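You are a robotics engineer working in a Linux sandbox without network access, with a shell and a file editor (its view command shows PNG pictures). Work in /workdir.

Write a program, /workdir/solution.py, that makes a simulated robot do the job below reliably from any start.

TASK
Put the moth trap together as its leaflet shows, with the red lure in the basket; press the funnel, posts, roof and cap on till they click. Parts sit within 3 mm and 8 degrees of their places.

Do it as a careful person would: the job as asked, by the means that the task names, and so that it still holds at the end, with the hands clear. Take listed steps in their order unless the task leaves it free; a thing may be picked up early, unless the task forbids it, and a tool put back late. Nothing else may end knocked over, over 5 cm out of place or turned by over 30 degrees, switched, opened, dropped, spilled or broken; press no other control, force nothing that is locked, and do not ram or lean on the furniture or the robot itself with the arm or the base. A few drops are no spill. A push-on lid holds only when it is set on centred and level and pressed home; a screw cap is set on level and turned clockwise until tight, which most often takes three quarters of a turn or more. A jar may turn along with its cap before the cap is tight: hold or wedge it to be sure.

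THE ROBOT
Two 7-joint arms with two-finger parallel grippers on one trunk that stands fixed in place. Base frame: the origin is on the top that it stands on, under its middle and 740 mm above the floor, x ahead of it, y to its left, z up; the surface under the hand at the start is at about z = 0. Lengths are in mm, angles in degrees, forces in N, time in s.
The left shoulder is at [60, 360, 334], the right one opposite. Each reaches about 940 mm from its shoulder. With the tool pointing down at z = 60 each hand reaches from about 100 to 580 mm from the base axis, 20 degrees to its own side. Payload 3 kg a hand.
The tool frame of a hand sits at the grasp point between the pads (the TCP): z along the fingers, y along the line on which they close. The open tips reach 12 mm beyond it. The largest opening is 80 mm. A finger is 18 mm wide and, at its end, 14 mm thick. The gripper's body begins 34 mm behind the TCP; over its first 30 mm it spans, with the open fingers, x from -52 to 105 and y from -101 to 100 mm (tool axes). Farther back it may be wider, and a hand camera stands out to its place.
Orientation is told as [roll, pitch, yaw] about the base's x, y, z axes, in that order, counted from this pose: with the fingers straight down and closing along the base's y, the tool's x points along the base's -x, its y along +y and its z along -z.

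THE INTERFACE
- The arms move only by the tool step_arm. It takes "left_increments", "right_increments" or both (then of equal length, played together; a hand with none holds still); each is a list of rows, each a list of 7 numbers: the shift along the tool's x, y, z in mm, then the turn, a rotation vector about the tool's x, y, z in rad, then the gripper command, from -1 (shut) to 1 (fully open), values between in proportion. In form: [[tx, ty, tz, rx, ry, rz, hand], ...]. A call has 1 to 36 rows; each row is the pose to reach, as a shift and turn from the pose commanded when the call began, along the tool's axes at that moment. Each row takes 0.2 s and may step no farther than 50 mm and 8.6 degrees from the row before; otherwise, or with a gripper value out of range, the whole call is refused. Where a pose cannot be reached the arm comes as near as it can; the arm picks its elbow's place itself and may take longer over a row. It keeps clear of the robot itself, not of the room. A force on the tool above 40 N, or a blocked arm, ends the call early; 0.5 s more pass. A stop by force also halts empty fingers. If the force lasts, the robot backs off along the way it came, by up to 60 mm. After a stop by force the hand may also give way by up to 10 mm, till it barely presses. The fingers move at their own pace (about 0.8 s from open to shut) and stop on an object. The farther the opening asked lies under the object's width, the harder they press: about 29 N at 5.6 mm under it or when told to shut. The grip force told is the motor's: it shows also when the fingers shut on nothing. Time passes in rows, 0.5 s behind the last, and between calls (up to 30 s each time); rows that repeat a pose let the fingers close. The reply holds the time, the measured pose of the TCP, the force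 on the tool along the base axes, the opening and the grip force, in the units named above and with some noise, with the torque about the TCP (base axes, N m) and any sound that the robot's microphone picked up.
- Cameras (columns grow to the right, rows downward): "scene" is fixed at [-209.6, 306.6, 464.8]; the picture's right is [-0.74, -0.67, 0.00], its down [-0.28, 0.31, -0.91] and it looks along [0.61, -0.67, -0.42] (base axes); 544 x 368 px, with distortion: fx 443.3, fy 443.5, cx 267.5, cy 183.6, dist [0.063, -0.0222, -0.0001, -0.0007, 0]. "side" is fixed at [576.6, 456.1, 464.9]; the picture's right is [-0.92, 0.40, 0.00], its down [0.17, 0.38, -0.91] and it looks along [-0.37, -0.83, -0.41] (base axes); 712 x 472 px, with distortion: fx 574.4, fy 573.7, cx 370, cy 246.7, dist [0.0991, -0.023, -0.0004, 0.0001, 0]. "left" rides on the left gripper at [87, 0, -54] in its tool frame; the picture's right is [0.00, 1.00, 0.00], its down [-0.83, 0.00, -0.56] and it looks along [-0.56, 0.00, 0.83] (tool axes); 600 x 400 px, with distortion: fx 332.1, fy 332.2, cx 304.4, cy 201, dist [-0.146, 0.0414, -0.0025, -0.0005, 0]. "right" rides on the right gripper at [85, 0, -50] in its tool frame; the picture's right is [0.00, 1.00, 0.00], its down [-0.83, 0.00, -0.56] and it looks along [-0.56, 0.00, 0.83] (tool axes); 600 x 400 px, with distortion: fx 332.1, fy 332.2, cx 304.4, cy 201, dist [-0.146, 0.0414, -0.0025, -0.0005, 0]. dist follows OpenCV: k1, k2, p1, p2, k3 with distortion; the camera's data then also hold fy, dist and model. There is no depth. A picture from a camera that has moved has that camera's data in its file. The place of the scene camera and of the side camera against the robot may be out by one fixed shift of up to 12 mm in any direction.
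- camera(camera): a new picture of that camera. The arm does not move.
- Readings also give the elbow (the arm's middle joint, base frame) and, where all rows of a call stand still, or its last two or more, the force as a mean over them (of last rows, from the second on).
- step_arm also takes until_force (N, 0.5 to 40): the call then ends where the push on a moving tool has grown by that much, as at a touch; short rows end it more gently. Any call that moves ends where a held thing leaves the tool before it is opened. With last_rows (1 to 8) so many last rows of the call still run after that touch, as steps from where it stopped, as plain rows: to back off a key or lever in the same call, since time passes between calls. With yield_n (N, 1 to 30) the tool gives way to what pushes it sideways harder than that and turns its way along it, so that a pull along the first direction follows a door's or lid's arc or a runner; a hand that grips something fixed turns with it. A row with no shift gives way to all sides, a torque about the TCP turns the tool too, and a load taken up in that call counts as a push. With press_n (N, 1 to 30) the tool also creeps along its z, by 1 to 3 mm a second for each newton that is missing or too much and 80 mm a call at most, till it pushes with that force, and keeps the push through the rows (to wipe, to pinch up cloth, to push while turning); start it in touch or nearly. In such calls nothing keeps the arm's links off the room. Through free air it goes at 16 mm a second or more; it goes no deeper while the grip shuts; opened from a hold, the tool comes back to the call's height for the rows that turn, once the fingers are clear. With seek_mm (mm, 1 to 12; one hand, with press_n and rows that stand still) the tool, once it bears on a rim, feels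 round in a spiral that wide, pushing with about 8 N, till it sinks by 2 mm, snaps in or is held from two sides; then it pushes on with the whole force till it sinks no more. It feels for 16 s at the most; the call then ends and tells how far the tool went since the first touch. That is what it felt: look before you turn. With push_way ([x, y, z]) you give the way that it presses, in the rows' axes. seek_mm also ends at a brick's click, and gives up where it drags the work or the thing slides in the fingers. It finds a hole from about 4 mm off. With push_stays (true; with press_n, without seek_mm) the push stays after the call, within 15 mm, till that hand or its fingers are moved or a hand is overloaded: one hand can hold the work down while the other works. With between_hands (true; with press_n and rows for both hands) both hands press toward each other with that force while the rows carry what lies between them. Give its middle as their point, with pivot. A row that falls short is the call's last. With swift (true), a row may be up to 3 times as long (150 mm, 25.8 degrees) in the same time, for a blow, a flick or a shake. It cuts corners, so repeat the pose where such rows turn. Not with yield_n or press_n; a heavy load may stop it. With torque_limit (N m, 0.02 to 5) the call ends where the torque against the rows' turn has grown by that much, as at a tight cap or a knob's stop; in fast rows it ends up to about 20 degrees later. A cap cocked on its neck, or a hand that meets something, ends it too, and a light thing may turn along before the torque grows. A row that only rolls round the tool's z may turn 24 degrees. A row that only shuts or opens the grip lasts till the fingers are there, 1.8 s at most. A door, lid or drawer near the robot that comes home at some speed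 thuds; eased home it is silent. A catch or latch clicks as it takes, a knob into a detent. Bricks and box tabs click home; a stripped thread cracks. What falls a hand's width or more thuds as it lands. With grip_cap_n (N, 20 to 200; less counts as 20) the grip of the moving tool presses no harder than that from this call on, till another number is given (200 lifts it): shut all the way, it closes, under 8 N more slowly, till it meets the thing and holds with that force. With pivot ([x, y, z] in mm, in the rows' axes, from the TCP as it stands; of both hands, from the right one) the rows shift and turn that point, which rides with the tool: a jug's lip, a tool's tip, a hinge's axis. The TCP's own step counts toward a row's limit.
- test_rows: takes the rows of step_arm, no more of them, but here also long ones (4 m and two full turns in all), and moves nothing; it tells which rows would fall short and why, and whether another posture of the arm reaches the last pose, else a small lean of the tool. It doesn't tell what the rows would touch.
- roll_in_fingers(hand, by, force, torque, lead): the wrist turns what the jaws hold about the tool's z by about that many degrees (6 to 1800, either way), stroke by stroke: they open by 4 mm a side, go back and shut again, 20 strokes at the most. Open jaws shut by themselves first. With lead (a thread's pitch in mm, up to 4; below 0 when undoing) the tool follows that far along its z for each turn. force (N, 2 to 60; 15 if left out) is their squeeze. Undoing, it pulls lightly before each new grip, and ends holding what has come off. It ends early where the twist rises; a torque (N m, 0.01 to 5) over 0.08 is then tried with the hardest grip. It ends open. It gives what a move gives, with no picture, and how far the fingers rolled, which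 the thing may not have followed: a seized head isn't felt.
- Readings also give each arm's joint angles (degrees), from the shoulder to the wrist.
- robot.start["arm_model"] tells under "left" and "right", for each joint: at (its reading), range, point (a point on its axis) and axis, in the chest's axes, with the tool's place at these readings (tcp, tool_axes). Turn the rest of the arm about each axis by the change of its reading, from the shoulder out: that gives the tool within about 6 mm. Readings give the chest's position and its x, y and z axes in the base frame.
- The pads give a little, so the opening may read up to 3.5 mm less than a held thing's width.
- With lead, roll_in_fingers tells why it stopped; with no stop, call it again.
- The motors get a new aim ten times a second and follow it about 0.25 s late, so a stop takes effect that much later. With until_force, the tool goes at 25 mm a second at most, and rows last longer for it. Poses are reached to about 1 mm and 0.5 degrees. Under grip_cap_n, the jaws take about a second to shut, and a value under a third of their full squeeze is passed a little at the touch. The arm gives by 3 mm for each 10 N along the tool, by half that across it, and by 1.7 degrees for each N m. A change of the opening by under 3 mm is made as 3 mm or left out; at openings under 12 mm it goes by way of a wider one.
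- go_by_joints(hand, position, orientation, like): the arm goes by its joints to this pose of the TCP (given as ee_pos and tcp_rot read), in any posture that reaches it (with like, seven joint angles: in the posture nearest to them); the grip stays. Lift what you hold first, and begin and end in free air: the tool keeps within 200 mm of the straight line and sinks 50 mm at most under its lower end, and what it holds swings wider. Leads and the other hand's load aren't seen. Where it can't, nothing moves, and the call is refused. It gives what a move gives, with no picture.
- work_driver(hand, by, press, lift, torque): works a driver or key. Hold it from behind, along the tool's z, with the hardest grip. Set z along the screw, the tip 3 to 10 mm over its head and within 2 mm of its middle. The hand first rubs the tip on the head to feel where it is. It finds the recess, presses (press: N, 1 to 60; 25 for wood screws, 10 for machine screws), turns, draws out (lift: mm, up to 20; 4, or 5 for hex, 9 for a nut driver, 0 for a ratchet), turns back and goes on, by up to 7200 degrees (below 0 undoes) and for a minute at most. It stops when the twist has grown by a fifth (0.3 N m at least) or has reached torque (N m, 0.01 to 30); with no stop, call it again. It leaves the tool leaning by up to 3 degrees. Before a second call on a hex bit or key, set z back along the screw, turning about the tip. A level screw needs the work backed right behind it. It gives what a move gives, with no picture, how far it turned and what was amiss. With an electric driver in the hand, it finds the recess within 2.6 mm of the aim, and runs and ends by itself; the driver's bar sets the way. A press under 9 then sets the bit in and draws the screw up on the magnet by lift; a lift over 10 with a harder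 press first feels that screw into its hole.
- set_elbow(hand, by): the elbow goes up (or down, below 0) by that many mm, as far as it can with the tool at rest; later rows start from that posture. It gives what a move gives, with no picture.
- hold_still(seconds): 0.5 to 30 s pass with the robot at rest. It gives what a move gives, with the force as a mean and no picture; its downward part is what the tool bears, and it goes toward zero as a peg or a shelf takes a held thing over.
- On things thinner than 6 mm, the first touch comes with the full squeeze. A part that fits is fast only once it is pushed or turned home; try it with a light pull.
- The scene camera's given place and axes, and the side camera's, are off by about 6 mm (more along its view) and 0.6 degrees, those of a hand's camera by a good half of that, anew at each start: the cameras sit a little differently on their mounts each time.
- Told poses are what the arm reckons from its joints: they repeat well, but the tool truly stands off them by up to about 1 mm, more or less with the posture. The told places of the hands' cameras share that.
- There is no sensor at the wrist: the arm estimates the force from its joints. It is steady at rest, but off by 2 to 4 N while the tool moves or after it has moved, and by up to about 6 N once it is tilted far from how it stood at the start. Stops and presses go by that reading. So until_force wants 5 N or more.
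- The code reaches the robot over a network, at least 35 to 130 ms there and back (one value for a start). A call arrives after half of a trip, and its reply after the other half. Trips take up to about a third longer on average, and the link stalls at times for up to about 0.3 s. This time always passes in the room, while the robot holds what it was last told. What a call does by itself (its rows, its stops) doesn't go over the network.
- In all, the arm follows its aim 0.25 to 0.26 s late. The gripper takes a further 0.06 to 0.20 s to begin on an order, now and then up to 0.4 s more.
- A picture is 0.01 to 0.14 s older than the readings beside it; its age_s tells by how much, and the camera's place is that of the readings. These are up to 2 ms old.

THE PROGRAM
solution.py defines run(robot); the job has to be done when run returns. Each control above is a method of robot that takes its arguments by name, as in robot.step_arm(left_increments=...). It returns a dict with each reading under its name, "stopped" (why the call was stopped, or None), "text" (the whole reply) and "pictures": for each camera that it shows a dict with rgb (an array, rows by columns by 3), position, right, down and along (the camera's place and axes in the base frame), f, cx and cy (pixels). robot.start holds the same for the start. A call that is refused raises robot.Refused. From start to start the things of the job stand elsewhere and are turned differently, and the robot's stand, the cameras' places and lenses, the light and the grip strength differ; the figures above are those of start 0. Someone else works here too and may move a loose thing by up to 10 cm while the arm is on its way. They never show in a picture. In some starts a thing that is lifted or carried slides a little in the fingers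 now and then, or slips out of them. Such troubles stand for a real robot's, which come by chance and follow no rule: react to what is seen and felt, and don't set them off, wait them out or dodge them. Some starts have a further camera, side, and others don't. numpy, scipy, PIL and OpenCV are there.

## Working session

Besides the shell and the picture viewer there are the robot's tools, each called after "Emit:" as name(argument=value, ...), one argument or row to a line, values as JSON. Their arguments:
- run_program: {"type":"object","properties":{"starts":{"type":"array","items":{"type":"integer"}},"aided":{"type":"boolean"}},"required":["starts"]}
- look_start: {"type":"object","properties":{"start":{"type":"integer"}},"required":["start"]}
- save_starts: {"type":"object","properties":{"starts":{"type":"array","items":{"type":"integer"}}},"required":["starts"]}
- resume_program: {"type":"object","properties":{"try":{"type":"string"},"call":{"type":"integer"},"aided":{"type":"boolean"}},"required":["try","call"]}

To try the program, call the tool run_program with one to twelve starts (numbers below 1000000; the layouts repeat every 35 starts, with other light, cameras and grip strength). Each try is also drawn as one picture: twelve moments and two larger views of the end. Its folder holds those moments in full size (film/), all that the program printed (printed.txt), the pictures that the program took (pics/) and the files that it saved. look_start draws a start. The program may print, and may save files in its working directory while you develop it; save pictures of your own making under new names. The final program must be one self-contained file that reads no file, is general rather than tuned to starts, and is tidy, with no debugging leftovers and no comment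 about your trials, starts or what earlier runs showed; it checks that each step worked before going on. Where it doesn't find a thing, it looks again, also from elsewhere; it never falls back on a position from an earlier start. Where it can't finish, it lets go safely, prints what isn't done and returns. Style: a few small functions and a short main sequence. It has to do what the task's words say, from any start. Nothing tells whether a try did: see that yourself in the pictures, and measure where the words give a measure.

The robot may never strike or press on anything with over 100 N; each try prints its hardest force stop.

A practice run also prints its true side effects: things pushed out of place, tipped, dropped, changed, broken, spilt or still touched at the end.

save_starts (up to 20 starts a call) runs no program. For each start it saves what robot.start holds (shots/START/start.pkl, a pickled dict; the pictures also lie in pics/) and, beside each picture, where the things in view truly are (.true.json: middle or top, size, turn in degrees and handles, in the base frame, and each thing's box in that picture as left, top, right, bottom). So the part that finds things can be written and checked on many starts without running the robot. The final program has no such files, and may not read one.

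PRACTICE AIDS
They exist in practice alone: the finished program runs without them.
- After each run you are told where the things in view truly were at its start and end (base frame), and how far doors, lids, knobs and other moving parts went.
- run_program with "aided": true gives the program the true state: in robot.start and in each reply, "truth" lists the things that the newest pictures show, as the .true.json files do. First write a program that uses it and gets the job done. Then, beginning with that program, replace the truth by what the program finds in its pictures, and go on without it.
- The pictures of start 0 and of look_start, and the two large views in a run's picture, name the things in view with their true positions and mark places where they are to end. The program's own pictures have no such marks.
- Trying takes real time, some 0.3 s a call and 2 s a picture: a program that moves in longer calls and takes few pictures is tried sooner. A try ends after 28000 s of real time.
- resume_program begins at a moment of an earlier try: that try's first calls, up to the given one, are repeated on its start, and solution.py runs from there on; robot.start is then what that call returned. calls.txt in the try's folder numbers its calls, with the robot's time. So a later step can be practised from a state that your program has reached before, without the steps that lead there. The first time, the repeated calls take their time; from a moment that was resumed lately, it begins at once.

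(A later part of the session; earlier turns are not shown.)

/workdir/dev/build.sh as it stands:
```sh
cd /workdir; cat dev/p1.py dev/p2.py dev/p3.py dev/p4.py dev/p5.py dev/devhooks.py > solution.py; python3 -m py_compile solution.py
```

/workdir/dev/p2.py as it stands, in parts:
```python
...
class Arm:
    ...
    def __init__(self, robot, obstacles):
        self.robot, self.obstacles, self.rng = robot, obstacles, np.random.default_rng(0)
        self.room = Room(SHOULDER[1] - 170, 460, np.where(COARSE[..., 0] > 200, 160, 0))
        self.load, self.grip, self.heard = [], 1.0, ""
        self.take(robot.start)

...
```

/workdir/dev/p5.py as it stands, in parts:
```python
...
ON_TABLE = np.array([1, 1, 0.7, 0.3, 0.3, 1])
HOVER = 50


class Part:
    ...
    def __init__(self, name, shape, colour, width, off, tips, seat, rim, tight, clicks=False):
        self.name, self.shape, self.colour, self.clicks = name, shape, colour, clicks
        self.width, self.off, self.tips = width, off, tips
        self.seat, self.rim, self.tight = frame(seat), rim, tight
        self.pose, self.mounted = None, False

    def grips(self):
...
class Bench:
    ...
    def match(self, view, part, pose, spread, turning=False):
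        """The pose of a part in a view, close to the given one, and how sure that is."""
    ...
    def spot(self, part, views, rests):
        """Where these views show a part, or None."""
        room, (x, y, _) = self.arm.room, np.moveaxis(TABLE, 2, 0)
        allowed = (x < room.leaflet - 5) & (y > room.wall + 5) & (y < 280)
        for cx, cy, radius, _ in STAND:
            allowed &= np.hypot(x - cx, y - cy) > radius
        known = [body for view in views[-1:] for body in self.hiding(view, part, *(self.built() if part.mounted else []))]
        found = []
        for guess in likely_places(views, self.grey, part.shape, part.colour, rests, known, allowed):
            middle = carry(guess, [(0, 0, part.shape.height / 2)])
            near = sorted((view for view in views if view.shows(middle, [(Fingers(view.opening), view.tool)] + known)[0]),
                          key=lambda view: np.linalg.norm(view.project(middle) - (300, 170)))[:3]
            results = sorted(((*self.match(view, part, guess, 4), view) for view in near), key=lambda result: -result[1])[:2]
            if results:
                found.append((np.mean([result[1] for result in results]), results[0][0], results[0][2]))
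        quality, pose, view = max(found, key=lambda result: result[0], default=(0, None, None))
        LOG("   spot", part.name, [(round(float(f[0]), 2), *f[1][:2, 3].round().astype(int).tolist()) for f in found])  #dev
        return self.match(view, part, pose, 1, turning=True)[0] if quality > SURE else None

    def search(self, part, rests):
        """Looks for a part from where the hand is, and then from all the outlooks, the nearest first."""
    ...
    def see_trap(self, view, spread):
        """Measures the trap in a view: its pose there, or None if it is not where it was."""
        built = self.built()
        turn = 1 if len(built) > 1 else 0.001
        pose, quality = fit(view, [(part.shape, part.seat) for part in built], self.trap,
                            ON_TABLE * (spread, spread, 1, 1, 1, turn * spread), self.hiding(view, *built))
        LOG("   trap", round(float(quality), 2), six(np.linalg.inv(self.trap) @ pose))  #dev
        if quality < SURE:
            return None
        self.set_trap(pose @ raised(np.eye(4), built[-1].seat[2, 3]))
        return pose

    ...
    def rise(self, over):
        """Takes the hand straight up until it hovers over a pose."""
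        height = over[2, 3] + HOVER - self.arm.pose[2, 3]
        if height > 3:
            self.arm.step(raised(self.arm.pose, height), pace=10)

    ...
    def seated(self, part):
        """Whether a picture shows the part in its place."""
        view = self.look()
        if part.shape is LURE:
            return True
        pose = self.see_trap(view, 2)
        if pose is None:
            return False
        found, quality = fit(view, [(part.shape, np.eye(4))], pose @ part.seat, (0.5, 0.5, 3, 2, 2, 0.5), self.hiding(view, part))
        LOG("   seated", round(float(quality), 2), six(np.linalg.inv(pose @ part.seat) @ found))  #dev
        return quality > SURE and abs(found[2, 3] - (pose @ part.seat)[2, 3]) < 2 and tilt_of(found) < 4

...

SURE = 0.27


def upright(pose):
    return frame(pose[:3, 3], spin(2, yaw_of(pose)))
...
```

View /workdir/start0/pics/000_scene.png

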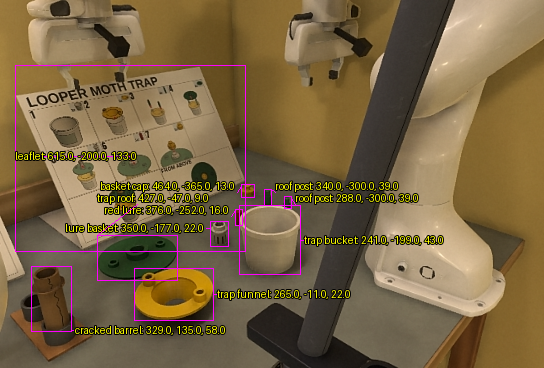

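```bash
cd /workdir; python3 - <<'E'
import re
s=open('dev/p5.py').read()
s=s.replace("        self.pose, self.mounted = None, False\n","        self.pose, self.mounted, self.clicked = None, False, False\n        self.sure = 0.19 if colour == \"green\" else SURE\n")
s=s.replace("if quality > SURE else None\n\n    def search","if quality > part.sure else None\n\n    def search")
s=s.replace("            if quality < SURE:\n                self.rise(planned)","            if quality < part.sure:\n                self.rise(planned)")
s=s.replace("return quality > SURE and abs(found","return quality > part.sure and abs(found")
s=s.replace("SURE = 0.27\n\n\n","")
s=s.replace("HOVER = 50\n","HOVER = 50\nSURE = 0.27\n")
open('dev/p5.py','w').write(s)
s=open('dev/p2.py').read()
s=s.replace('self.load, self.grip, self.heard = [], 1.0, ""','self.load, self.held_width, self.grip, self.heard = [], 0, 1.0, ""')
open('dev/p2.py','w').write(s)
E
sh dev/build.sh; python3 dev/t9.py
```

```text
start14 buc 2 0.64/0.20 | fun 2 y0 0.39/0.02 | fir 4 0.42/0.42 | sec 2 0.42/0.00 | roo 3 y-0 0.26/0.13 | bas 1 0.39/0.29 | red 2 0.74/0.00 | cap 1 0.57/0.12 spare -94 26 11
start2 buc 1 0.64/0.00 | fun 2 y-0 0.41/0.02 | fir 2 0.39/0.25 | sec 1 0.25/0.00 | roo 2 y-3 0.27/0.14 | bas 2 0.40/0.34 | red 1 0.76/0.00 | cap 3 0.54/0.13 spare -48 16 10
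start29 buc 3 0.64/0.21 | fun 5 y-0 0.39/0.18 | fir 4 0.43/0.37 | sec 4 0.37/0.00 | roo 4 y-1 0.27/0.14 | bas 5 0.39/0.27 | red 6 0.75/0.00 | cap 4 0.57/0.16 spare -66 13 11
start32 buc 2 0.59/0.00 | fun 2 y0 0.40/0.15 | fir 1 0.31/0.31 | sec 1 0.31/0.00 | roo 2 y-1 0.27/0.11 | bas 3 0.39/0.30 | red 2 0.71/0.00 | cap 4 0.55/0.00 spare -17 16 9
start40 buc 2 0.68/0.18 | fun 2 y-0 0.41/0.01 | fir 1 0.44/0.42 | sec 1 0.42/0.00 | roo 2 y0 0.30/0.16 | bas 1 0.39/0.33 | red 2 0.77/0.11 | cap 3 0.56/0.11 spare -20 29 10
start58 buc 2 0.68/0.24 | fun 2 y0 0.44/0.23 | fir 2 0.45/0.38 | sec 2 0.38/0.00 | roo 3 y1 0.29/0.14 | bas 2 0.40/0.27 | red 3 0.76/0.00 | cap 4 0.53/0.14 spare -142 24 10
start61 buc 1 0.67/0.21 | fun 0 y0 0.40/0.02 | fir 2 0.40/0.37 | sec 2 0.37/0.00 | roo 2 y0 0.34/0.15 | bas 1 0.38/0.27 | red 0 0.78/0.00 | cap 1 0.58/0.09 spare -133 26 9
start68 buc 1 0.64/0.19 | fun 2 y0 0.48/0.11 | fir 2 0.44/0.40 | sec 1 0.40/0.00 | roo 2 y0 0.27/0.13 | bas 2 0.38/0.27 | red 3 0.76/0.00 | cap 2 0.55/0.14 spare -23 32 10
start77 buc 3 0.65/0.15 | fun 3 y-0 0.47/0.12 | fir 4 0.40/0.33 | sec 4 0.33/0.00 | roo 5 y-3 0.26/0.11 | bas 4 0.40/0.30 | red 5 0.77/0.00 | cap 5 0.54/0.17 spare -109 15 11
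start86 buc 1 0.66/0.19 | fun 1 y-0 0.42/0.19 | fir 2 0.48/0.39 | sec 1 0.39/0.00 | roo 1 y-4 0.28/0.12 | bas 1 0.38/0.28 | red 1 0.73/0.00 | cap 2 0.54/0.09 spare -7 24 10
start9 buc 2 0.66/0.22 | fun 3 y0 0.41/0.13 | fir 4 0.45/0.43 | sec 1 0.43/0.27 | roo 2 y-1 0.28/0.13 | bas 4 0.41/0.28 | red 2 0.80/0.00 | cap 2 0.55/0.12 spare -160 24 10
start97 buc 3 0.64/0.18 | fun 3 y-0 0.39/0.06 | fir 2 0.44/0.40 | sec 1 0.40/0.00 | roo 4 y-0 0.29/0.14 | bas 3 0.37/0.28 | red 1 0.76/0.00 | cap 2 0.53/0.06 spare -57 22 10
```

Emit:
run_program(
  starts=[16],
  aided=true,
)

```text
start 16: the program ran to its end; ended at 218 s after 154 calls; force stops 0; side effects: none; picture: runs/011_start16/film.png
truly, at the start (base frame, mm): trap bucket middle [426.0, -153.0, 43.0], turned 172.0 degrees; lure basket middle [229.0, -184.0, 22.0], turned 31.0 degrees; red lure middle [262.0, -333.0, 16.0], turned 172.0 degrees; trap funnel middle [230.0, -63.0, 22.0], turned -155.0 degrees; roof post middle [288.0, -250.0, 39.0], turned -90.0 degrees; roof post middle [340.0, -250.0, 39.0], turned -90.0 degrees; trap roof middle [419.0, 3.0, 9.0], turned -88.0 degrees; basket cap middle [371.0, -352.0, 13.0], turned -55.0 degrees; leaflet middle [615.0, -150.0, 133.0], turned -90.0 degrees; cracked barrel middle [329.0, 185.0, 58.0], turned -90.0 degrees
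truly, at the end (base frame, mm): trap bucket middle [428.0, -150.0, 43.0], turned 170.0 degrees; lure basket middle [495.0, -90.0, 14.0], turned 66.0 degrees; red lure middle [262.0, -333.0, 16.0], turned 172.0 degrees; trap funnel middle [428.0, -150.0, 81.0], turned 177.0 degrees; roof post middle [382.0, -148.0, 124.0], turned 41.0 degrees; roof post middle [474.0, -153.0, 124.0], turned -74.0 degrees; trap roof middle [428.0, -150.0, 155.0], turned 177.0 degrees; basket cap middle [371.0, -352.0, 13.0], turned -55.0 degrees; leaflet middle [615.0, -150.0, 133.0], turned -90.0 degrees; leaflet middle [613.0, 370.0, 133.0], turned -90.0 degrees
Again, as the part slipped out of the fingers
Not done: the arm cannot get there without touching something - not mounted: basket, red lure, cap
```

View /workdir/runs/011_start16/film.png

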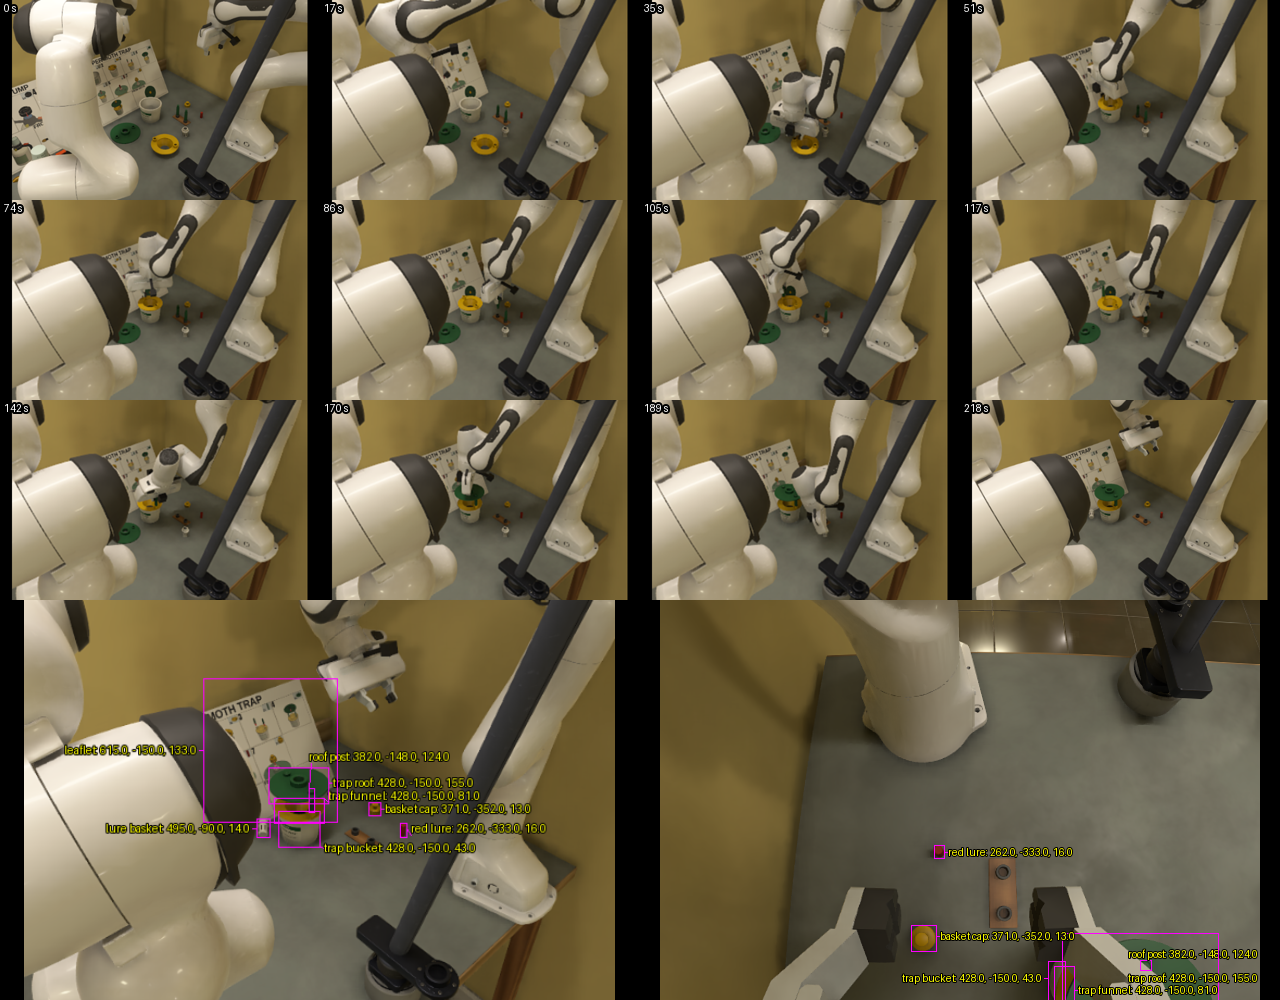

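```bash
cd /workdir; cut -c1-260 runs/011_start16/log.txt | head -150
```

```text
     0.0 __init__<__init__<run [ 282.6 -394.7  331.1] [0. 0. 0.] F [-0.1  0.  -0.1] o 80.0 g 0.1 [  6 -68 -13 168 -12  80   4]
     5.2 step<open_to<survey [ 282.6 -394.8  331.1] [0. 0. 0.] F [-0.4 -0.2 -0.1] o 80.0 g 0.0 [  6 -68 -13 168 -12  80   4]
   choose 31 gap, cost [21.  0.] [ -8. -11.   3. 123.  -3. 108.  -5.]
     6.8 swing<travel<look_from [ 318.3 -392.7  396.1] [-8.5 18.5 -4.5] F [-1.1  0.7 -2.2] o 80.0 g 0.0 [ -2 -42   0 145  -7  96   2]
     8.6 swing<travel<look_from [ 400.2 -400.1  379.8] [ 0.4 39.9  0.3] F [-2.5  1.3 -2.2] o 80.0 g 0.0 [ -6 -11   2 123  -3 108  -5]
     pic 0 t5
   choose 40 gap, cost [59.  0.] [  8. -14.  -0. 134.   6. 110.   7.]
    10.1 swing<travel<look_from [ 330.  -299.8  340. ] [ 0.2 49.9  0.3] F [-0.3  1.3 -2.1] o 80.0 g 0.0 [  7 -14   0 134   6 110   7]
     pic 1 t6
   choose 40 gap, cost [63.  0.] [ 18. -13.  -1. 123.   7.  94.  16.]
    11.6 swing<travel<look_from [ 430.  -220.2  379.9] [-0.1 25.  -0.2] F [ 0.   0.7 -1.7] o 80.0 g 0.0 [ 17 -13   0 124   7  94  16]
     pic 2 t7
   choose 39 gap, cost [103.   0.] [ 38.  -4.  -1. 116.  11. 109.  16.]
    13.4 swing<travel<look_from [339.8 -99.7 379.7] [ 0.1 42.1 20.2] F [-2.   1.7 -2.8] o 80.0 g 0.1 [ 36  -4   1 116  12 109  16]
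     pic 3 t8
   choose 37 gap, cost [143.   0.] [ 52.   9. -12.  98.  11. 100.  19.]
    15.1 swing<travel<look_from [419.9   0.  380.1] [-0.1 28.  20. ] F [-2.2  0.4 -1.6] o 80.0 g 0.1 [ 50   9 -10  98  11 100  19]
     pic 4 t10
   choose 38 gap, cost [116.   0.] [ 70.  14.  -8.  92.   7. 114.   7.]
    16.9 swing<travel<look_from [259.4  80.3 380.1] [-0.3 39.7 54.8] F [-2.5  2.5 -1.5] o 80.0 g 0.1 [ 68  14  -5  93   6 113   8]
     pic 5 t11
calibration [ 0.9 -0.1 -4.6 -0.2  0.   0.1] [0.77, 0.83, 0.69, 0.82, 0.76, 0.81]
   spot roof [(0.28, 420, 5), (0.12, 376, 20), (0.11, 370, -9), (0.13, 414, 53)]
   spot funnel [(0.42, 233, -62), (0.02, 503, -43)]
   spot bucket [(0.67, 428, -153), (0.18, 526, 197), (0.14, 480, 182)]
   spot basket [(0.38, 231, -183), (0.28, 78, -270), (0.24, 525, 167), (0.16, 436, 168), (0.21, 342, 248), (0.15, 419, 229), (0.25, 517, -275), (0.2, 371, 220), (0.28, -47, -241), (0.19, 302, 182), (0.18, 294, 168), (0.19, 303, 218)]
   spot cap [(0.59, 373, -352), (0.1, 325, 186)]
   spot first post [(0.41, 341, -249), (0.37, 290, -249)]
   spot second post [(0.37, 290, -249)]
   spot red lure [(0.71, 264, -331)]
room -533.0 522.0
spare here 4 best 26
===== funnel
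    27.4 step<open_to<take [260.1  80.  380.1] [-0.1 40.2 54.7] F [-1.4  2.3 -0.8] o 40.0 g 0.1 [ 68  14  -5  92   6 114   8]
   choose 36 gap, cost [34.  0.] [ 55.   4.   1. 159.  -0.  17. -59.]
    29.4 swing<travel<take [297.2  50.8 197.7] [10.6 17.3 84.8] F [-1.4 -1.   0.9] o 40.0 g 0.1 [ 62   9  -3 126   3  66 -26]
    31.4 swing<travel<take [274.2 -42.4  93. ] [ -0.2   0.  115.1] F [-0.4  2.4  0.4] o 40.0 g 0.2 [ 58   4  -2 159   0  17 -59]
     pic 6 t27
   close funnel 0.61 [-2.5  0.9  0.1  0.1 -0.  -0.3]
    35.3 step<close_in<take [273.  -43.7  60.3] [  0.4   0.3 114.9] F [-2.2  0.4  1.1] o 40.0 g 0.0 [ 53  11   2 158  -2  12 -57]
     pic 7 t30
   close funnel 0.58 [ 0.  -0.1 -0.1  0.3  0.1  0.2]
    37.1 step<close_in<take [272.  -43.4  43.2] [  0.1  -0.4 115. ] F [-1.6 -1.6  0.8] o 40.0 g 0.0 [ 53  14   3 158  -2   8 -57]
    38.3 step<open_to<take [272.  -43.5  43. ] [  0.   -0.4 115. ] F [-2.4 -1.5 -0.1] o 18.0 g 37.9 [ 53  14   2 158  -2   8 -57]
     pic 8 t33
   gripped 0.58 [-0.6  0.1  0.1  0.1  0.   0.3]
    41.0 step<take<mount_part [271.9 -43.4  92.8] [  0.   -0.4 115. ] F [-2.2  0.5 -1.7] o 18.0 g 37.6 [ 51   4   5 160   0  16 -59]
   choose 39 gap, cost [32.  0.] [ 34.   2.  -8. 144.   0.  34. -62.]
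   choose 38 gap, cost [37.  0.] [ 44.   5. -13. 141.   2.  35. -59.]
    42.8 swing<travel<bring [465.2 -74.4 195.2] [-2.  -1.  86.2] F [ 1.4 -0.8  0.5] o 18.0 g 38.0 [ 40   2  -5 139   0  37 -50]
    43.8 swing<travel<bring [ 474.8 -116.6  167.6] [ 0.1  0.  88.2] F [-2.2  1.5 -1.4] o 18.0 g 38.7 [ 37   4  -6 141   1  35 -58]
     pic 9 t38 HELD funnel d=[-0.4 -0.4 -0.2] tilt 0/0
   held 0.56 [-0.   0.   0.1  0.  -0.1  0. ] 0.56 [-0.2  0.1  0.2 -0.1 -0.1 -0.1]
   trap 0.52 [-1.7  0.9 -0.2  0.4 -0.  -0. ]
    45.4 step<insert<mount_part [ 472.8 -153.5  149.6] [ 0.1  0.  88.2] F [ 0.9  0.6 -1.5] o 18.0 g 38.1 [ 34   4  -8 145   1  31 -62]
    46.5 step<insert<mount_part [ 472.  -153.8  139.9] [ 0.1  0.  88.2] F [0.2 0.6 0.8] o 18.0 g 38.0 [ 34   6  -8 145   2  30 -63]
     pic 10 t41 HELD funnel d=[-0.  -0.1  0. ] tilt 0/0
   held 0.58 [-0.  0.  0.  0. -0. -0.] 0.58 [-0.1  0.   0.1 -0.  -0.  -0. ]
   trap 0.5 [-0.3 -0.7 -0.2  0.4 -0.1 -0. ]
    47.9 step<insert<mount_part [ 472.2 -153.5  132.2] [ 0.1  0.  88.2] F [ 0.8  1.3 -0.1] o 18.0 g 38.5 [ 34   7  -8 145   2  28 -63]
     pic 11 t43 HELD funnel d=[-0.6  0.4 -1.2] tilt 0/0
   held 0.58 [-0.  0.  0. -0.  0. -0.] 0.58 [-0. -0.  0. -0.  0. -0.]
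   trap 0.44 [ 0.3  0.2 -0.5 -0.  -0.1 -0. ]
   off [-0.1 -0.3  0.3  0.  -0.1 -0. ]
    51.5 step<insert<mount_part [ 472.  -153.8  103.4] [ 0.1  0.  88.2] F [0.5 0.9 2.2] o 18.0 g 38.1 [ 39  11 -11 145   6  24 -66] TOUCH
   foot 60.00325215671299 tight 60
    52.5 step<open_to<let_go [ 472.  -153.9  103.6] [ 0.1  0.4 88.2] F [-1.1 -0.4  0.3] o 38.0 g 0.1 [ 39  11 -12 145   5  24 -65]
    54.3 step<rise<let_go [ 471.7 -154.1  153.6] [ 0.   0.4 88.2] F [-1.4  0.1 -1.7] o 38.0 g 0.1 [ 39   4 -12 145   1  32 -62]
     pic 12 t49
   trap 0.6 [ 0.1  0.2  1.4  0.1 -0.  -0.1]
   seated 0.62 [ 0.   0.1  0.1  0.3 -0.1 -0.1]
    56.2 step<open_to<press_on_top [ 471.7 -154.1  153.1] [ 0.1  0.4 88.2] F [-1.   0.3 -1.6] o 79.6 g 0.1 [ 39   4 -12 145   1  32 -62]
   choose 39 gap, cost [33.  0.] [ 24.  -2.   6. 152.   0.  29.  61.]
    60.0 swing<travel<press_on_top [ 426.1 -152.9  150.2] [  0.2  -0.1 -31.6] F [-0.5  0.4  0.9] o 79.6 g 0.1 [ 40  -2 -10 153  -1  29  62]
     pic 13 t52
   trap 0.64 [ 0.1 -0.8  1.3 -0.1 -0.2 -0.1]
    63.9 step<press_on_top<mount_part [ 427.1 -153.5  102.7] [ -0.1   0.  -31.9] F [-1.5 -0.5  2.5] o 79.6 g 0.2 [ 39   7  -9 152   3  21  59] TOUCH
    66.7 step<press<press_on_top [ 427.2 -153.   102.3] [  0.1  -0.1 -31.9] F [-4.2 -4.5 21.9] o 79.6 g 0.0 [ 39   7  -9 152   3  21  59]
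    69.5 step<press<press_on_top [ 427.2 -152.7  101.5] [  0.   -0.1 -31.9] F [-6.3 -5.6 29.8] o 79.6 g 0.1 [ 39   7  -9 152   3  21  59] heard: snap
    71.4 step<rise<press_on_top [ 426.5 -153.2  139.8] [ -0.2  -0.1 -31.9] F [-0.6  0.3 -0.1] o 79.6 g 0.1 [ 39   0 -10 152   0  28  62]
     pic 14 t61
   trap 0.64 [ 0.5  1.   0.3 -0.2 -0.2  0.1]
   seated 0.65 [ 0.  -0.  -0.  -0.1 -0.1  0. ]
===== first post
    73.7 step<open_to<take [ 426.6 -153.3  139.8] [ -0.1   0.  -31.9] F [-0.7  0.2 -0.1] o 36.0 g 0.0 [ 39   0 -10 152   0  28  62]
   choose 20 gap, cost [14.  8.] [ 15.  -6.   7. 166.   5.  32.   4.]
    76.9 swing<travel<take [ 369.6 -213.2  136.5] [ 1.6  5.7 23.2] F [-2.4 -0.1 -0.9] o 36.0 g 0.1 [ 19  -9   6 163   5  32  -2]
    77.8 swing<travel<take [ 341.2 -248.6  105.4] [ 0.1 12.  13.3] F [-0.3  1.8 -0.1] o 36.0 g 0.1 [ 16  -6   5 166   4  32   4]
     pic 15 t66
   close first post 0.5 [-0.8 -0.8 -0.3 -0.  -0.1 -0.6]
    80.1 step<close_in<take [ 340.2 -249.6   73.5] [ 0.  12.1 12.9] F [0.3 0.6 0.8] o 36.0 g 0.0 [ 16   1   5 165   4  26   5]
     pic 16 t68
   close first post 0.47 [-0.   0.  -0.3  0.  -0.  -0.7]
    82.0 step<close_in<take [ 340.4 -250.1   55.5] [ 0.  11.6 12. ] F [-0.9 -0.9 -0.1] o 36.0 g 0.0 [ 16   5   5 165   4  21   5]
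    83.2 step<open_to<take [ 340.4 -250.1   55.4] [ 0.  11.6 12. ] F [-1.1 -1.  -0.1] o 13.6 g 38.1 [ 16   5   5 165   4  21   5]
     pic 17 t70
   gripped 0.44 [ 0.1 -0.2 -0.  -0.  -0.  -1.6]
    85.7 step<take<mount_part [ 340.5 -250.   105.4] [ 0.  11.6 12. ] F [-2.7  0.5 -1.3] o 13.6 g 37.4 [ 16  -7   5 166   5  32   5]
   choose 39 gap, cost [45.  0.] [ 18.   3.   8. 135.  -1.  53.  -2.]
   choose 38 gap, cost [45.  0.] [ 18.   3.   8. 135.  -1.  53.  -2.]
    87.2 swing<travel<bring [ 431.3 -259.6  169.1] [ 1.9 17.4 21.7] F [-1.5  2.  -3.4] o 13.6 g 38.4 [ 13  -2   2 146   0  54  -6]
    89.1 swing<travel<bring [ 472.2 -154.7  193.1] [-0.1 11.8 29.9] F [-1.7  0.1 -1.4] o 13.6 g 37.9 [ 19   3   8 135  -2  54  -2]
     pic 18 t76 HELD first post d=[ 0.5 -0.2 -0.9] tilt 0/0
   held 0.62 [-0.   0.   0.   0.1 -0.   0. ] 0.62 [-0.1  0.   0.1  0.   0.   0.3]
   trap 0.61 [ 0.3  0.4 -0.1 -0.  -0.1  0.1]
    91.4 step<insert<mount_part [ 473.6 -151.8  175.5] [-0.1 11.8 29.9] F [-1.6 -0.4 -0.4] o 13.6 g 38.3 [ 19   6   8 135  -2  51  -2]
    92.4 step<insert<mount_part [ 471.9 -153.3  163.9] [-0.1 11.8 29.9] F [-1.4  0.6  0.6] o 13.6 g 38.1 [ 19   6   8 136  -2  49  -2]
     pic 19 t80 HELD first post d=[ 0.   0.  -0.8] tilt 0/0
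   held 0.58 [ 0.1 -0.  -0.  -0.   0.1 -0. ] 0.58 [ 0.1 -0.  -0.   0.   0.2 -0.3]
   trap 0.6 [ 0.   0.1 -0.   0.  -0.1 -0. ]
    93.9 step<insert<mount_part [ 472.9 -154.   157.9] [ 0.3 11.6 29.7] F [-2.2  1.2  0.2] o 13.6 g 37.7 [ 19   7   8 136  -2  48  -2]
     pic 20 t82 HELD first post d=[ 0.8  0.  -0.8] tilt 0/0
   held 0.56 [ 0.  0. -0. -0.  0. -0.] 0.56 [ 0.1  0.  -0.  -0.1  0.1  0.5]
   trap 0.6 [ 0.1 -0.1 -0.2  0.1 -0.2 -0. ]
   off [ 0.1 -0.5 -0.1 -0.3 -0.   0.1]
    95.9 step<insert<mount_part [ 472.6 -153.1  151.6] [ 0.3 11.7 29.7] F [-3.1  1.  -0.8] o 13.6 g 37.8 [ 19   8   8 136  -2  47  -2] TOUCH
   foot 99.30487966385746 tight 90.5
    97.1 step<insert<mount_part [ 472.4 -153.3  165.2] [ 0.3 11.6 29.7] F [-1.4  0.1 -1.8] o 13.6 g 38.6 [ 19   6   8 136  -2  49  -2]
    98.0 step<insert<mount_part [ 472.4 -153.2  165. ] [-0.2 11.5 30.1] F [-1.3 -1.  -1.6] o 13.6 g 38.0 [ 19   6   8 136  -2  49  -2]
     pic 21 t87 HELD first post d=[ 0.1  0.5 -0.2] tilt 0/0
   held 0.58 [ 0. -0. -0.  0. -0. -0.] 0.58 [ 0.1 -0.  -0.1 -0.  -0.1  0.1]
   trap 0.61 [ 0.3  0.  -0.3  0.  -0.1  0.3]
    99.5 step<insert<mount_part [ 472.8 -153.2  157.6] [-0.2 11.5 30.1] F [-1.  -0.3 -0.1] o 13.6 g 38.2 [ 19   7   8 136  -2  48  -1]
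     pic 22 t89 HELD first post d=[ 0.   0.3 -0.3] tilt 0/0
   held 0.55 [-0.  0. -0. -0. -0. -0.] 0.55 [-0.   0.  -0.  -0.   0.   0.2]
   trap 0.6 [-0.2  0.1 -0.1  0.1 -0.2 -0.1]
   off [-0.1  0.   0.3  0.2 -0.2 -0.2]
   102.1 step<insert<mount_part [ 473.  -152.7  142.2] [ 0.1 11.6 29.8] F [ 1.  -1.   2.1] o 13.6 g 37.8 [ 19   9   8 136  -2  46  -1] TOUCH
   foot 89.91198822945779 tight 90.5
   104.9 step<press<push_in [ 474.7 -152.6  141.4] [ 0.1 11.6 29.8] F [ 0.4 -1.5 15.4] o 13.6 g 38.0 [ 19  10   8 136  -2  46  -1]
   pressed 15 89.11198822945781 seat 88.7
   107.8 step<press<push_in [ 476.3 -151.6  140.5] [ 0.2 11.8 29.8] F [-2.2 -3.4 23.5] o 13.6 g 37.9 [ 19  10   8 136  -3  46  -1] heard: snap
   pressed 22 88.21216259914661 seat 88.7
   109.3 step<open_to<let_go [ 476.5 -151.5  140.6] [ 0.2 11.8 29.8] F [-0.3  1.1 -1.4] o 33.6 g 0.2 [ 19  10   8 135  -2  46  -1]
   111.0 step<rise<let_go [ 472.4 -152.7  180. ] [ 0.3 11.8 29.8] F [ 0.3 -0.1 -2.8] o 33.6 g 0.0 [ 18   5   8 135  -1  52  -2]
     pic 23 t102
   trap 0.57 [ 2.3  0.8  0.1  0.  -0.1  0.5]
   seated 0.56 [ 0.   0.   0.   0.1 -0.1 -0. ]
===== second post
   112.8 step<open_to<take [ 472.5 -152.6  179.9] [ 0.2 11.8 29.8] F [ 0.6  0.3 -3.1] o 36.8 g 0.0 [ 18   5   8 135  -1  52  -2]
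   choose 13 gap, cost [17. 17.] [ 28.  -7.  -1. 166.  -3.  46.  -2.]
   115.1 swing<travel<take [ 290.1 -249.6  106.6] [ 0.  23.9 30.7] F [-1.6  3.3 -0.9] o 36.8 g 0.1 [ 26  -8   1 166  -2  46  -2]
     pic 24 t106
   close second post 0.48 [-2.1 -1.3 -0.2  0.1  0.1 -0.4]
   117.4 step<close_in<take [ 288.5 -249.6   75.5] [ 0.  24.1 30.7] F [-0.5  1.  -0.2] o 36.8 g 0.2 [ 26   0   1 166  -3  39  -2]
     pic 25 t108
   close second post 0.51 [-0.1 -0.  -0.1  0.1 -0.  -0.2]
   119.2 step<close_in<take [ 288.  -249.8   56.5] [ 0.  24.1 30.2] F [-1.5  2.5  0.9] o 36.8 g 0.1 [ 26   4   1 165  -3  35  -1]
   120.4 step<open_to<take [ 288.  -249.8   56.5] [ 0.  24.1 30.2] F [-1.7  2.4  0.8] o 12.8 g 38.1 [ 26   4   1 165  -3  35  -1]
     pic 26 t110
```

```bash
cd /workdir; cut -c1-300 runs/011_start16/log.txt | sed -n '150,400p'
```

```text
     pic 26 t110
   gripped 0.52 [-0.1  0.3 -0.2 -0.1 -0.3  0.6]
   122.9 step<take<mount_part [ 287.9 -250.1  106.6] [ 0.  24.1 30.2] F [-1.5  1.9 -2.1] o 12.8 g 38.1 [ 26  -8   1 166  -2  46  -2]
   choose 38 gap, cost [45.  0.] [ 35. -17.  -1. 164. -49.  26. -86.]
   choose 38 gap, cost [45.  0.] [ 35. -17.  -1. 164. -49.  26. -86.]
   124.7 swing<travel<bring [ 372.1 -195.3  190.3] [-2.9 10.8 77.1] F [-1.6  0.1  0. ] o 12.8 g 38.1 [ 30 -17   1 160 -14  43 -36]
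   126.7 swing<travel<bring [ 382.5 -149.8  193. ] [  0.3  24.4 163.6] F [ 0.  -1.4  1.1] o 12.8 g 38.1 [ 33 -17   2 164 -48  25 -87]
     pic 27 t117 HELD second post d=[-0.4  0.  -0.5] tilt 0/0
   held 0.56 [-0.1 -0.1  0.  -0.  -0.1 -0.1] 0.56 [-0.1 -0.1  0.1 -0.2 -0.1  0.3]
   trap 0.58 [-1.  -0.   0.2 -0.   0.1 -0.1]
   128.2 step<insert<mount_part [ 381.5 -150.4  175.5] [  0.3  24.4 163.4] F [-0.3 -0.8 -0.3] o 12.8 g 37.7 [ 31 -14   3 163 -53  23 -82]
   129.2 step<insert<mount_part [ 381.2 -150.8  165.2] [  0.3  24.4 163.4] F [0.2 0.9 0.6] o 12.8 g 38.5 [ 30 -11   3 163 -57  21 -78]
     pic 28 t120 HELD second post d=[-0.4 -0.4 -0. ] tilt 0/0
   held 0.54 [ 0.  -0.   0.  -0.   0.1 -0. ] 0.54 [-0.1 -0.   0.1 -0.2  0.1  0.4]
   trap 0.59 [-0.2  0.1  0.2 -0.   0.2 -0. ]
   130.8 step<insert<mount_part [ 382.9 -150.8  158.5] [ -0.1  24.2 162.9] F [ 0.8 -0.6 -1.1] o 12.8 g 38.1 [ 28 -10   3 162 -59  20 -76]
     pic 29 t122 HELD second post d=[ 0.  -0.6 -0.1] tilt 0/0
   held 0.49 [-0.   0.  -0.   0.  -0.1  0. ] 0.52 [ 0.1  0.   0.3 -0.5  1.6  0.7]
   trap 0.56 [-0.2 -0.1 -0.   0.1  0.2  0.2]
   off [ 0.6 -0.   0.5  0.2 -0.1  0.5]
   132.7 step<insert<mount_part [ 382.  -150.   152.2] [ -0.2  24.2 162.9] F [-1.3 -0.5  1.3] o 12.8 g 37.8 [ 28  -8   4 162 -62  20 -74] TOUCH
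   foot 99.55933567395849 tight 90.5
   133.9 step<insert<mount_part [ 381.7 -149.8  165.3] [ -0.2  24.2 162.9] F [-1.8 -0.1 -1.3] o 12.8 g 38.0 [ 29 -11   3 163 -56  21 -78]
   134.8 step<insert<mount_part [ 382.3 -150.6  165.9] [  0.6  24.5 163.7] F [-0.2 -0.2  1. ] o 12.8 g 38.3 [ 29 -11   3 163 -56  22 -79]
     pic 30 t126 HELD second post d=[-0.2  0.1 -0.5] tilt 1/0
   held 0.53 [-0.   0.   0.  -0.1  0.  -0.1] 0.53 [-0.2  0.   0.1 -0.1  0.1 -0. ]
   trap 0.59 [-1.   0.3  0.1  0.   0.2 -0.2]
   136.3 step<insert<mount_part [ 381.9 -149.8  158.7] [  0.   24.2 163.1] F [-2.1  0.  -1.3] o 12.8 g 38.5 [ 29 -10   4 162 -59  20 -76]
     pic 31 t128 HELD second post d=[-0.6  0.  -0. ] tilt 0/0
   held 0.51 [-0.  0.  0. -0. -0.  0.] 0.51 [ 0.2 -0.   0.4 -0.4  2.3  1. ]
   trap 0.56 [-0.1  0.1  0.1  0.1  0.2  0.1]
   off [ 0.1  0.1  0.1  0.1 -0.2  0.1]
   138.9 step<insert<mount_part [ 381.6 -149.3  143.1] [  0.2  24.6 163.1] F [0.  1.6 2.6] o 12.8 g 38.5 [ 27  -6   4 161 -66  20 -70] TOUCH
   foot 90.41972812225114 tight 90.5
   141.7 step<press<push_in [ 381.6 -149.   141.8] [  0.2  24.6 163.2] F [-2.8 -3.6 14.5] o 12.8 g 37.6 [ 27  -6   5 161 -66  20 -69] heard: snap
   pressed 15 89.11972812225116 seat 88.7
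   143.2 step<open_to<let_go [ 381.4 -149.   141.8] [  0.2  24.5 163.1] F [ 0.5 -1.7  0.8] o 34.0 g 0.1 [ 27  -6   5 161 -66  20 -69]
   144.9 step<rise<let_go [ 380.7 -149.8  187.6] [  0.2  24.5 163.1] F [ 1.3 -0.8  0.3] o 34.0 g 0.0 [ 32 -16   3 164 -49  24 -85]
     pic 32 t136
   trap 0.51 [-0.5  0.6  0.   0.1  0.2 -0.5]
   seated 0.49 [ 0.3 -0.2  0.  -0.2 -0.3 -0. ]
===== roof
   146.6 step<open_to<take [ 380.7 -149.6  187.4] [  0.2  24.5 163.1] F [ 1.2 -0.8  0.4] o 62.0 g 0.2 [ 32 -16   3 164 -50  24 -85]
   choose 36 gap, cost [25.  0.] [ 43.  23.   3. 134.  -2.  23. -86.]
   148.4 swing<travel<take [476.8 -69.4 231.1] [-10.5  14.2 144. ] F [-2.5 -0.1 -0.8] o 62.0 g 0.1 [ 36  -3  -1 143 -22  27 -91]
   149.9 swing<travel<take [420.8   5.4  68.2] [  0.    0.2 133.1] F [-1.1 -0.3  0.3] o 62.0 g 0.0 [ 41  22   4 134  -4  24 -84]
     pic 33 t140
   close roof 0.52 [-2.7  0.8 -0.4  0.  -0.2  3.5]
   153.7 step<close_in<take [418.5   3.6  36. ] [  0.2  -0.1 136.9] F [-1.5  1.8 -0.9] o 62.0 g 0.1 [ 40  27   4 133  -6  20 -87]
     pic 34 t144
   close roof 0.47 [ 0.   0.1  0.2  0.1 -0.1 -0.1]
   155.4 step<close_in<take [419.8   2.8  16.7] [  0.2  -0.1 136.8] F [-0.7  2.1  1.6] o 62.0 g 0.1 [ 40  30   4 132  -6  18 -87]
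   157.1 step<open_to<take [419.8   2.8  16.7] [  0.1  -0.2 136.8] F [-0.8  1.9  1.6] o 38.4 g 38.3 [ 40  30   4 132  -6  18 -87]
     pic 35 t147
   gripped 0.47 [ 0.1 -0.5 -0.   0.1  0.  -0.3]
   159.7 step<take<mount_part [419.5   2.6  67. ] [  0.1  -0.1 136.8] F [ 0.9  0.1 -0.6] o 38.4 g 37.9 [ 38  22   6 134  -5  23 -88]
   choose 38 gap, cost [37.  0.] [ 30. -11.  -1. 150.  -0.  41. -14.]
   choose 37 gap, cost [38.  0.] [ 12.  -3.  19. 141.   2.  42. -14.]
   161.4 swing<travel<bring [449.    9.7 201.1] [-5.2 -4.1 97.7] F [ 0.  -1.9 -1. ] o 38.4 g 37.8 [ 24   7  20 134  -4  33 -52]
   163.1 swing<travel<bring [ 461.8 -118.2  215. ] [ 0.1  0.2 43.8] F [-0.5  1.1 -0.8] o 38.4 g 38.3 [ 18  -3  13 142   1  42 -14]
     pic 36 t155 HELD roof d=[-0.3  0.2 -0.2] tilt 0/0
   held 0.49 [-0.   0.   0.1  0.  -0.1 -0.1] 0.49 [-0.   0.1  0.   0.  -0.1 -0.2]
   trap 0.55 [ 1.5  0.2  0.   0.1 -0.2  0.1]
   165.1 step<insert<mount_part [ 428.4 -149.8  198. ] [ 0.1  0.1 43.8] F [0.6 0.5 1.3] o 38.4 g 37.9 [ 12  -9  18 150   4  38 -17]
   166.1 step<insert<mount_part [ 428.1 -150.9  186.8] [ 0.1  0.2 43.8] F [-1.6 -0.6 -0.3] o 38.4 g 38.0 [ 12  -7  18 151   4  36 -17]
     pic 37 t159 HELD roof d=[ 0.1 -0.1 -1. ] tilt 0/0
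   held 0.5 [-0.  0. -0.  0.  0. -0.] 0.49 [-0.   0.  -0.   0.   0.1 -0.1]
   trap 0.65 [-0.3  0.2 -0.3  0.2 -0.1 -1.1]
   167.6 step<insert<mount_part [ 427.8 -151.6  180.8] [ 0.   0.6 42.5] F [-0.6  0.1 -0.6] o 38.4 g 38.4 [ 12  -6  18 151   3  35 -15]
     pic 38 t162 HELD roof d=[-0.4  0.1 -0.9] tilt 1/0
   held 0.49 [-0.  0.  0.  0. -0.  0.] 0.49 [-0. -0.  0.  0. -0.  0.]
   trap 0.61 [ 0.4  0.2 -0.3  0.2 -0.1 -1. ]
   off [ 0.1 -0.1 -0.4  0.1  0.3 -0.9]
   170.3 step<insert<mount_part [ 428.5 -150.9  164.8] [ 0.5  0.1 42. ] F [-1.5 -0.8  0.5] o 38.4 g 38.1 [ 12  -4  18 152   3  32 -15] TOUCH
   foot 147.9751709048564 tight 147.5
   173.2 step<press<push_in [ 428.5 -150.8  164.3] [ 0.2 -0.1 41.9] F [-4.7 -1.  14.5] o 38.4 g 37.8 [ 12  -4  18 152   3  32 -14]
   pressed 15 147.47563626634565 seat 146.0
   176.0 step<press<push_in [ 428.3 -150.7  163.2] [ 0.3  0.  41.9] F [-6.8 -0.7 19.9] o 38.4 g 38.1 [ 12  -3  18 152   3  32 -14] heard: snap
   pressed 22 146.37525232168173 seat 146.0
   178.2 step<open_to<let_go [ 428.2 -150.7  163.2] [ 0.3  0.  41.8] F [-1.4  1.7  0.8] o 59.2 g 0.0 [ 12  -3  18 152   2  32 -14]
   179.9 step<rise<let_go [ 427.3 -150.6  205.4] [ 0.2  0.3 41.9] F [-0.2  0.9 -2.8] o 59.2 g 0.1 [ 12 -10  18 150   5  40 -16]
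     pic 39 t177
   trap 0.43 [ 0.4  0.7  0.2  0.1 -0.2  0.6]
   seated 0.49 [-0.   0.  -0.1  0.2 -0.1 -0.1]
===== basket
   181.6 step<open_to<take [ 427.3 -150.7  205. ] [ 0.2  0.3 41.8] F [-0.2  1.1 -3. ] o 44.0 g 0.0 [ 12 -10  18 150   5  40 -16]
   choose 18 gap, cost [28. 17.] [ 51.  -7.  -5. 167.  -1.  44.   1.]
   184.1 swing<travel<take [291.3 -66.9 194.3] [-1.2  7.1 60.1] F [-0.5  0.9 -0.3] o 44.0 g 0.0 [ 29 -14  24 155   5  45 -12]
   185.4 swing<travel<take [252.1 -89.2 152.8] [-5.   5.6 45.3] F [-1.2  0.3  0.6] o 44.0 g 0.0 [ 44 -14  12 164  -2  36  12]
   186.7 swing<travel<take [ 230.9 -183.    99. ] [ 0.1 23.8 45.2] F [-1.5  3.8 -1.8] o 44.0 g 0.1 [ 49  -7  -3 168   0  43   1]
     pic 40 t182
   close basket 0.47 [-1.6 -0.7  0.2 -0.   0.  -0.4]
   189.0 step<close_in<take [ 229.6 -182.6   66.6] [ 0.  24.2 45.2] F [-0.5  2.1 -0.4] o 44.0 g 0.0 [ 49   1  -3 167   1  37   0]
     pic 41 t183
   close basket 0.47 [-0.2 -0.3  0.3  0.1 -0.  -2.9]
   190.9 step<close_in<take [ 229.3 -184.1   49.6] [ 0.  24.3 42. ] F [-1.9  2.   0.1] o 44.0 g 0.1 [ 49   5  -3 166   3  33   1]
   192.2 step<open_to<take [ 229.2 -184.1   49.6] [ 0.  24.3 42. ] F [-1.7  2.   0. ] o 21.6 g 38.2 [ 49   5  -3 166   3  33   1]
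     pic 42 t186
   gripped 0.44 [ 0.3 -0.  -0.5  0.2  0.  -3.8]
   194.7 step<take<mount_part [ 229.2 -184.    99.5] [-0.1 24.3 42. ] F [-0.7  3.2 -0.8] o 21.6 g 38.0 [ 48  -7  -3 168   2  44   2]
   choose 38 gap, cost [37.  0.] [ 44. -13.  -7. 146. -32.  54. -62.]
   choose 37 gap, cost [37.  0.] [ 44. -13.  -7. 146. -32.  54. -62.]
   196.3 swing<travel<bring [ 198.7 -172.9   98.8] [-3.3 24.1 46.8] F [ 0.9  0.8 -1.2] o 21.6 g 38.4 [ 52  -9   2 170   0  44   6]
   198.2 swing<travel<bring [313.3 -45.2 247.2] [-12.6   5.5  99.8] F [-1.8 -1.1 -1.4] o 21.6 g 37.9 [ 51 -20   4 155 -18  41 -33]
   199.4 swing<travel<bring [360.9 -79.8 246.9] [ -9.7  13.3 107.7] F [-1.  -0.2 -1.5] o 0.0 g 28.8 [ 47 -17   1 152 -23  46 -45] heard: thud, thud stopped (right hand): the held thing left the tool; the commanded pose is now the measured one
   200.9 step<open_to<persist [359.4 -79.3 246.8] [ -9.8  13.2 107.8] F [-0.8 -2.2 -0.2] o 43.6 g 0.0 [ 47 -17   1 152 -23  46 -45]
   201.7 step<open_to<take [359.4 -79.3 246.8] [ -9.8  13.2 107.8] F [-0.8 -2.1 -0.1] o 43.6 g 0.0 [ 47 -17   1 152 -23  46 -45]
   choose 19 gap, cost [33. 17.] [ 41.  -8.   5. 168.   3.  44.   1.]
   204.7 swing<travel<take [ 256.8 -133.5  132.7] [-9.  21.2 41.4] F [-0.4  1.8 -0.5] o 43.6 g 0.0 [ 44  -7   8 159  -6  50  13]
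   205.8 swing<travel<take [ 228.7 -183.9   99.1] [ 0.3 24.  42.2] F [-2.1  3.5 -0.8] o 43.6 g 0.0 [ 42  -8   3 168   3  44   1]
     pic 43 t202 basket d=[266.2  93.7  -8.1] tilt 84/0
   close basket 0.11 [-1.4  0.9  0.  -0.  -0.  -0.8]
     pic 44 t203 basket d=[266.2  93.7  -8.1] tilt 84/0
   spot basket [(0.13, 329, -277), (0.17, 348, -243), (0.1, 243, -136), (0.13, 371, -255), (0.11, 160, -139)]
   choose 37 gap, cost [66.  0.] [ 18. -13.  -1. 123.   7.  94.  16.]
   208.3 swing<travel<look_from [ 295.8 -166.1  189.8] [-0.8 30.2 26.1] F [-2.2  0.1 -0.7] o 43.6 g 0.0 [ 37 -10   0 151   5  69   8]
   210.7 swing<travel<look_from [ 430.  -219.7  380.1] [-0.1 25.   0.1] F [-1.4  1.1 -1.1] o 43.6 g 0.1 [ 19 -13  -2 123   7  94  16]
     pic 45 t206 basket d=[266.2  93.7  -8.1] tilt 84/0
   spot basket [(0.26, 525, 161), (0.2, 360, 203), (0.18, 304, 164), (0.22, 370, -224), (0.21, 301, 178), (0.2, 343, -223), (0.17, 307, -221), (0.16, 427, 169), (0.19, 374, 202), (0.18, 321, -274), (0.17, 331, -273)]
   choose 39 gap, cost [106.   0.] [ 38.  -4.  -1. 116.  11. 109.  16.]
   214.0 swing<travel<look_from [ 340.2 -100.   380.1] [ 0.  42.1 19.8] F [-3.4  2.  -3.6] o 43.6 g 0.0 [ 28  -4   8 116  12 109  16]
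     pic 46 t210 basket d=[266.2  93.7  -8.1] tilt 84/0
   spot basket [(0.29, 78, -270), (0.15, 359, 208), (0.2, 363, 247), (0.22, 304, 223), (0.19, -24, 69), (0.2, 300, 180), (0.32, 34, -472), (0.23, 38, -271), (0.26, -49, -75), (0.19, 28, 60), (0.27, 381, 278), (0.25, -48, -97)]
   choose 39 gap, cost [62.  0.] [  8. -14.  -0. 134.   6. 110.   7.]
   217.8 swing<travel<stand_back [ 330.3 -299.3  340. ] [-0.1 50.2  0.2] F [-3.   1.4 -2.5] o 43.6 g 0.0 [  8 -14   0 134   6 110   7]
```

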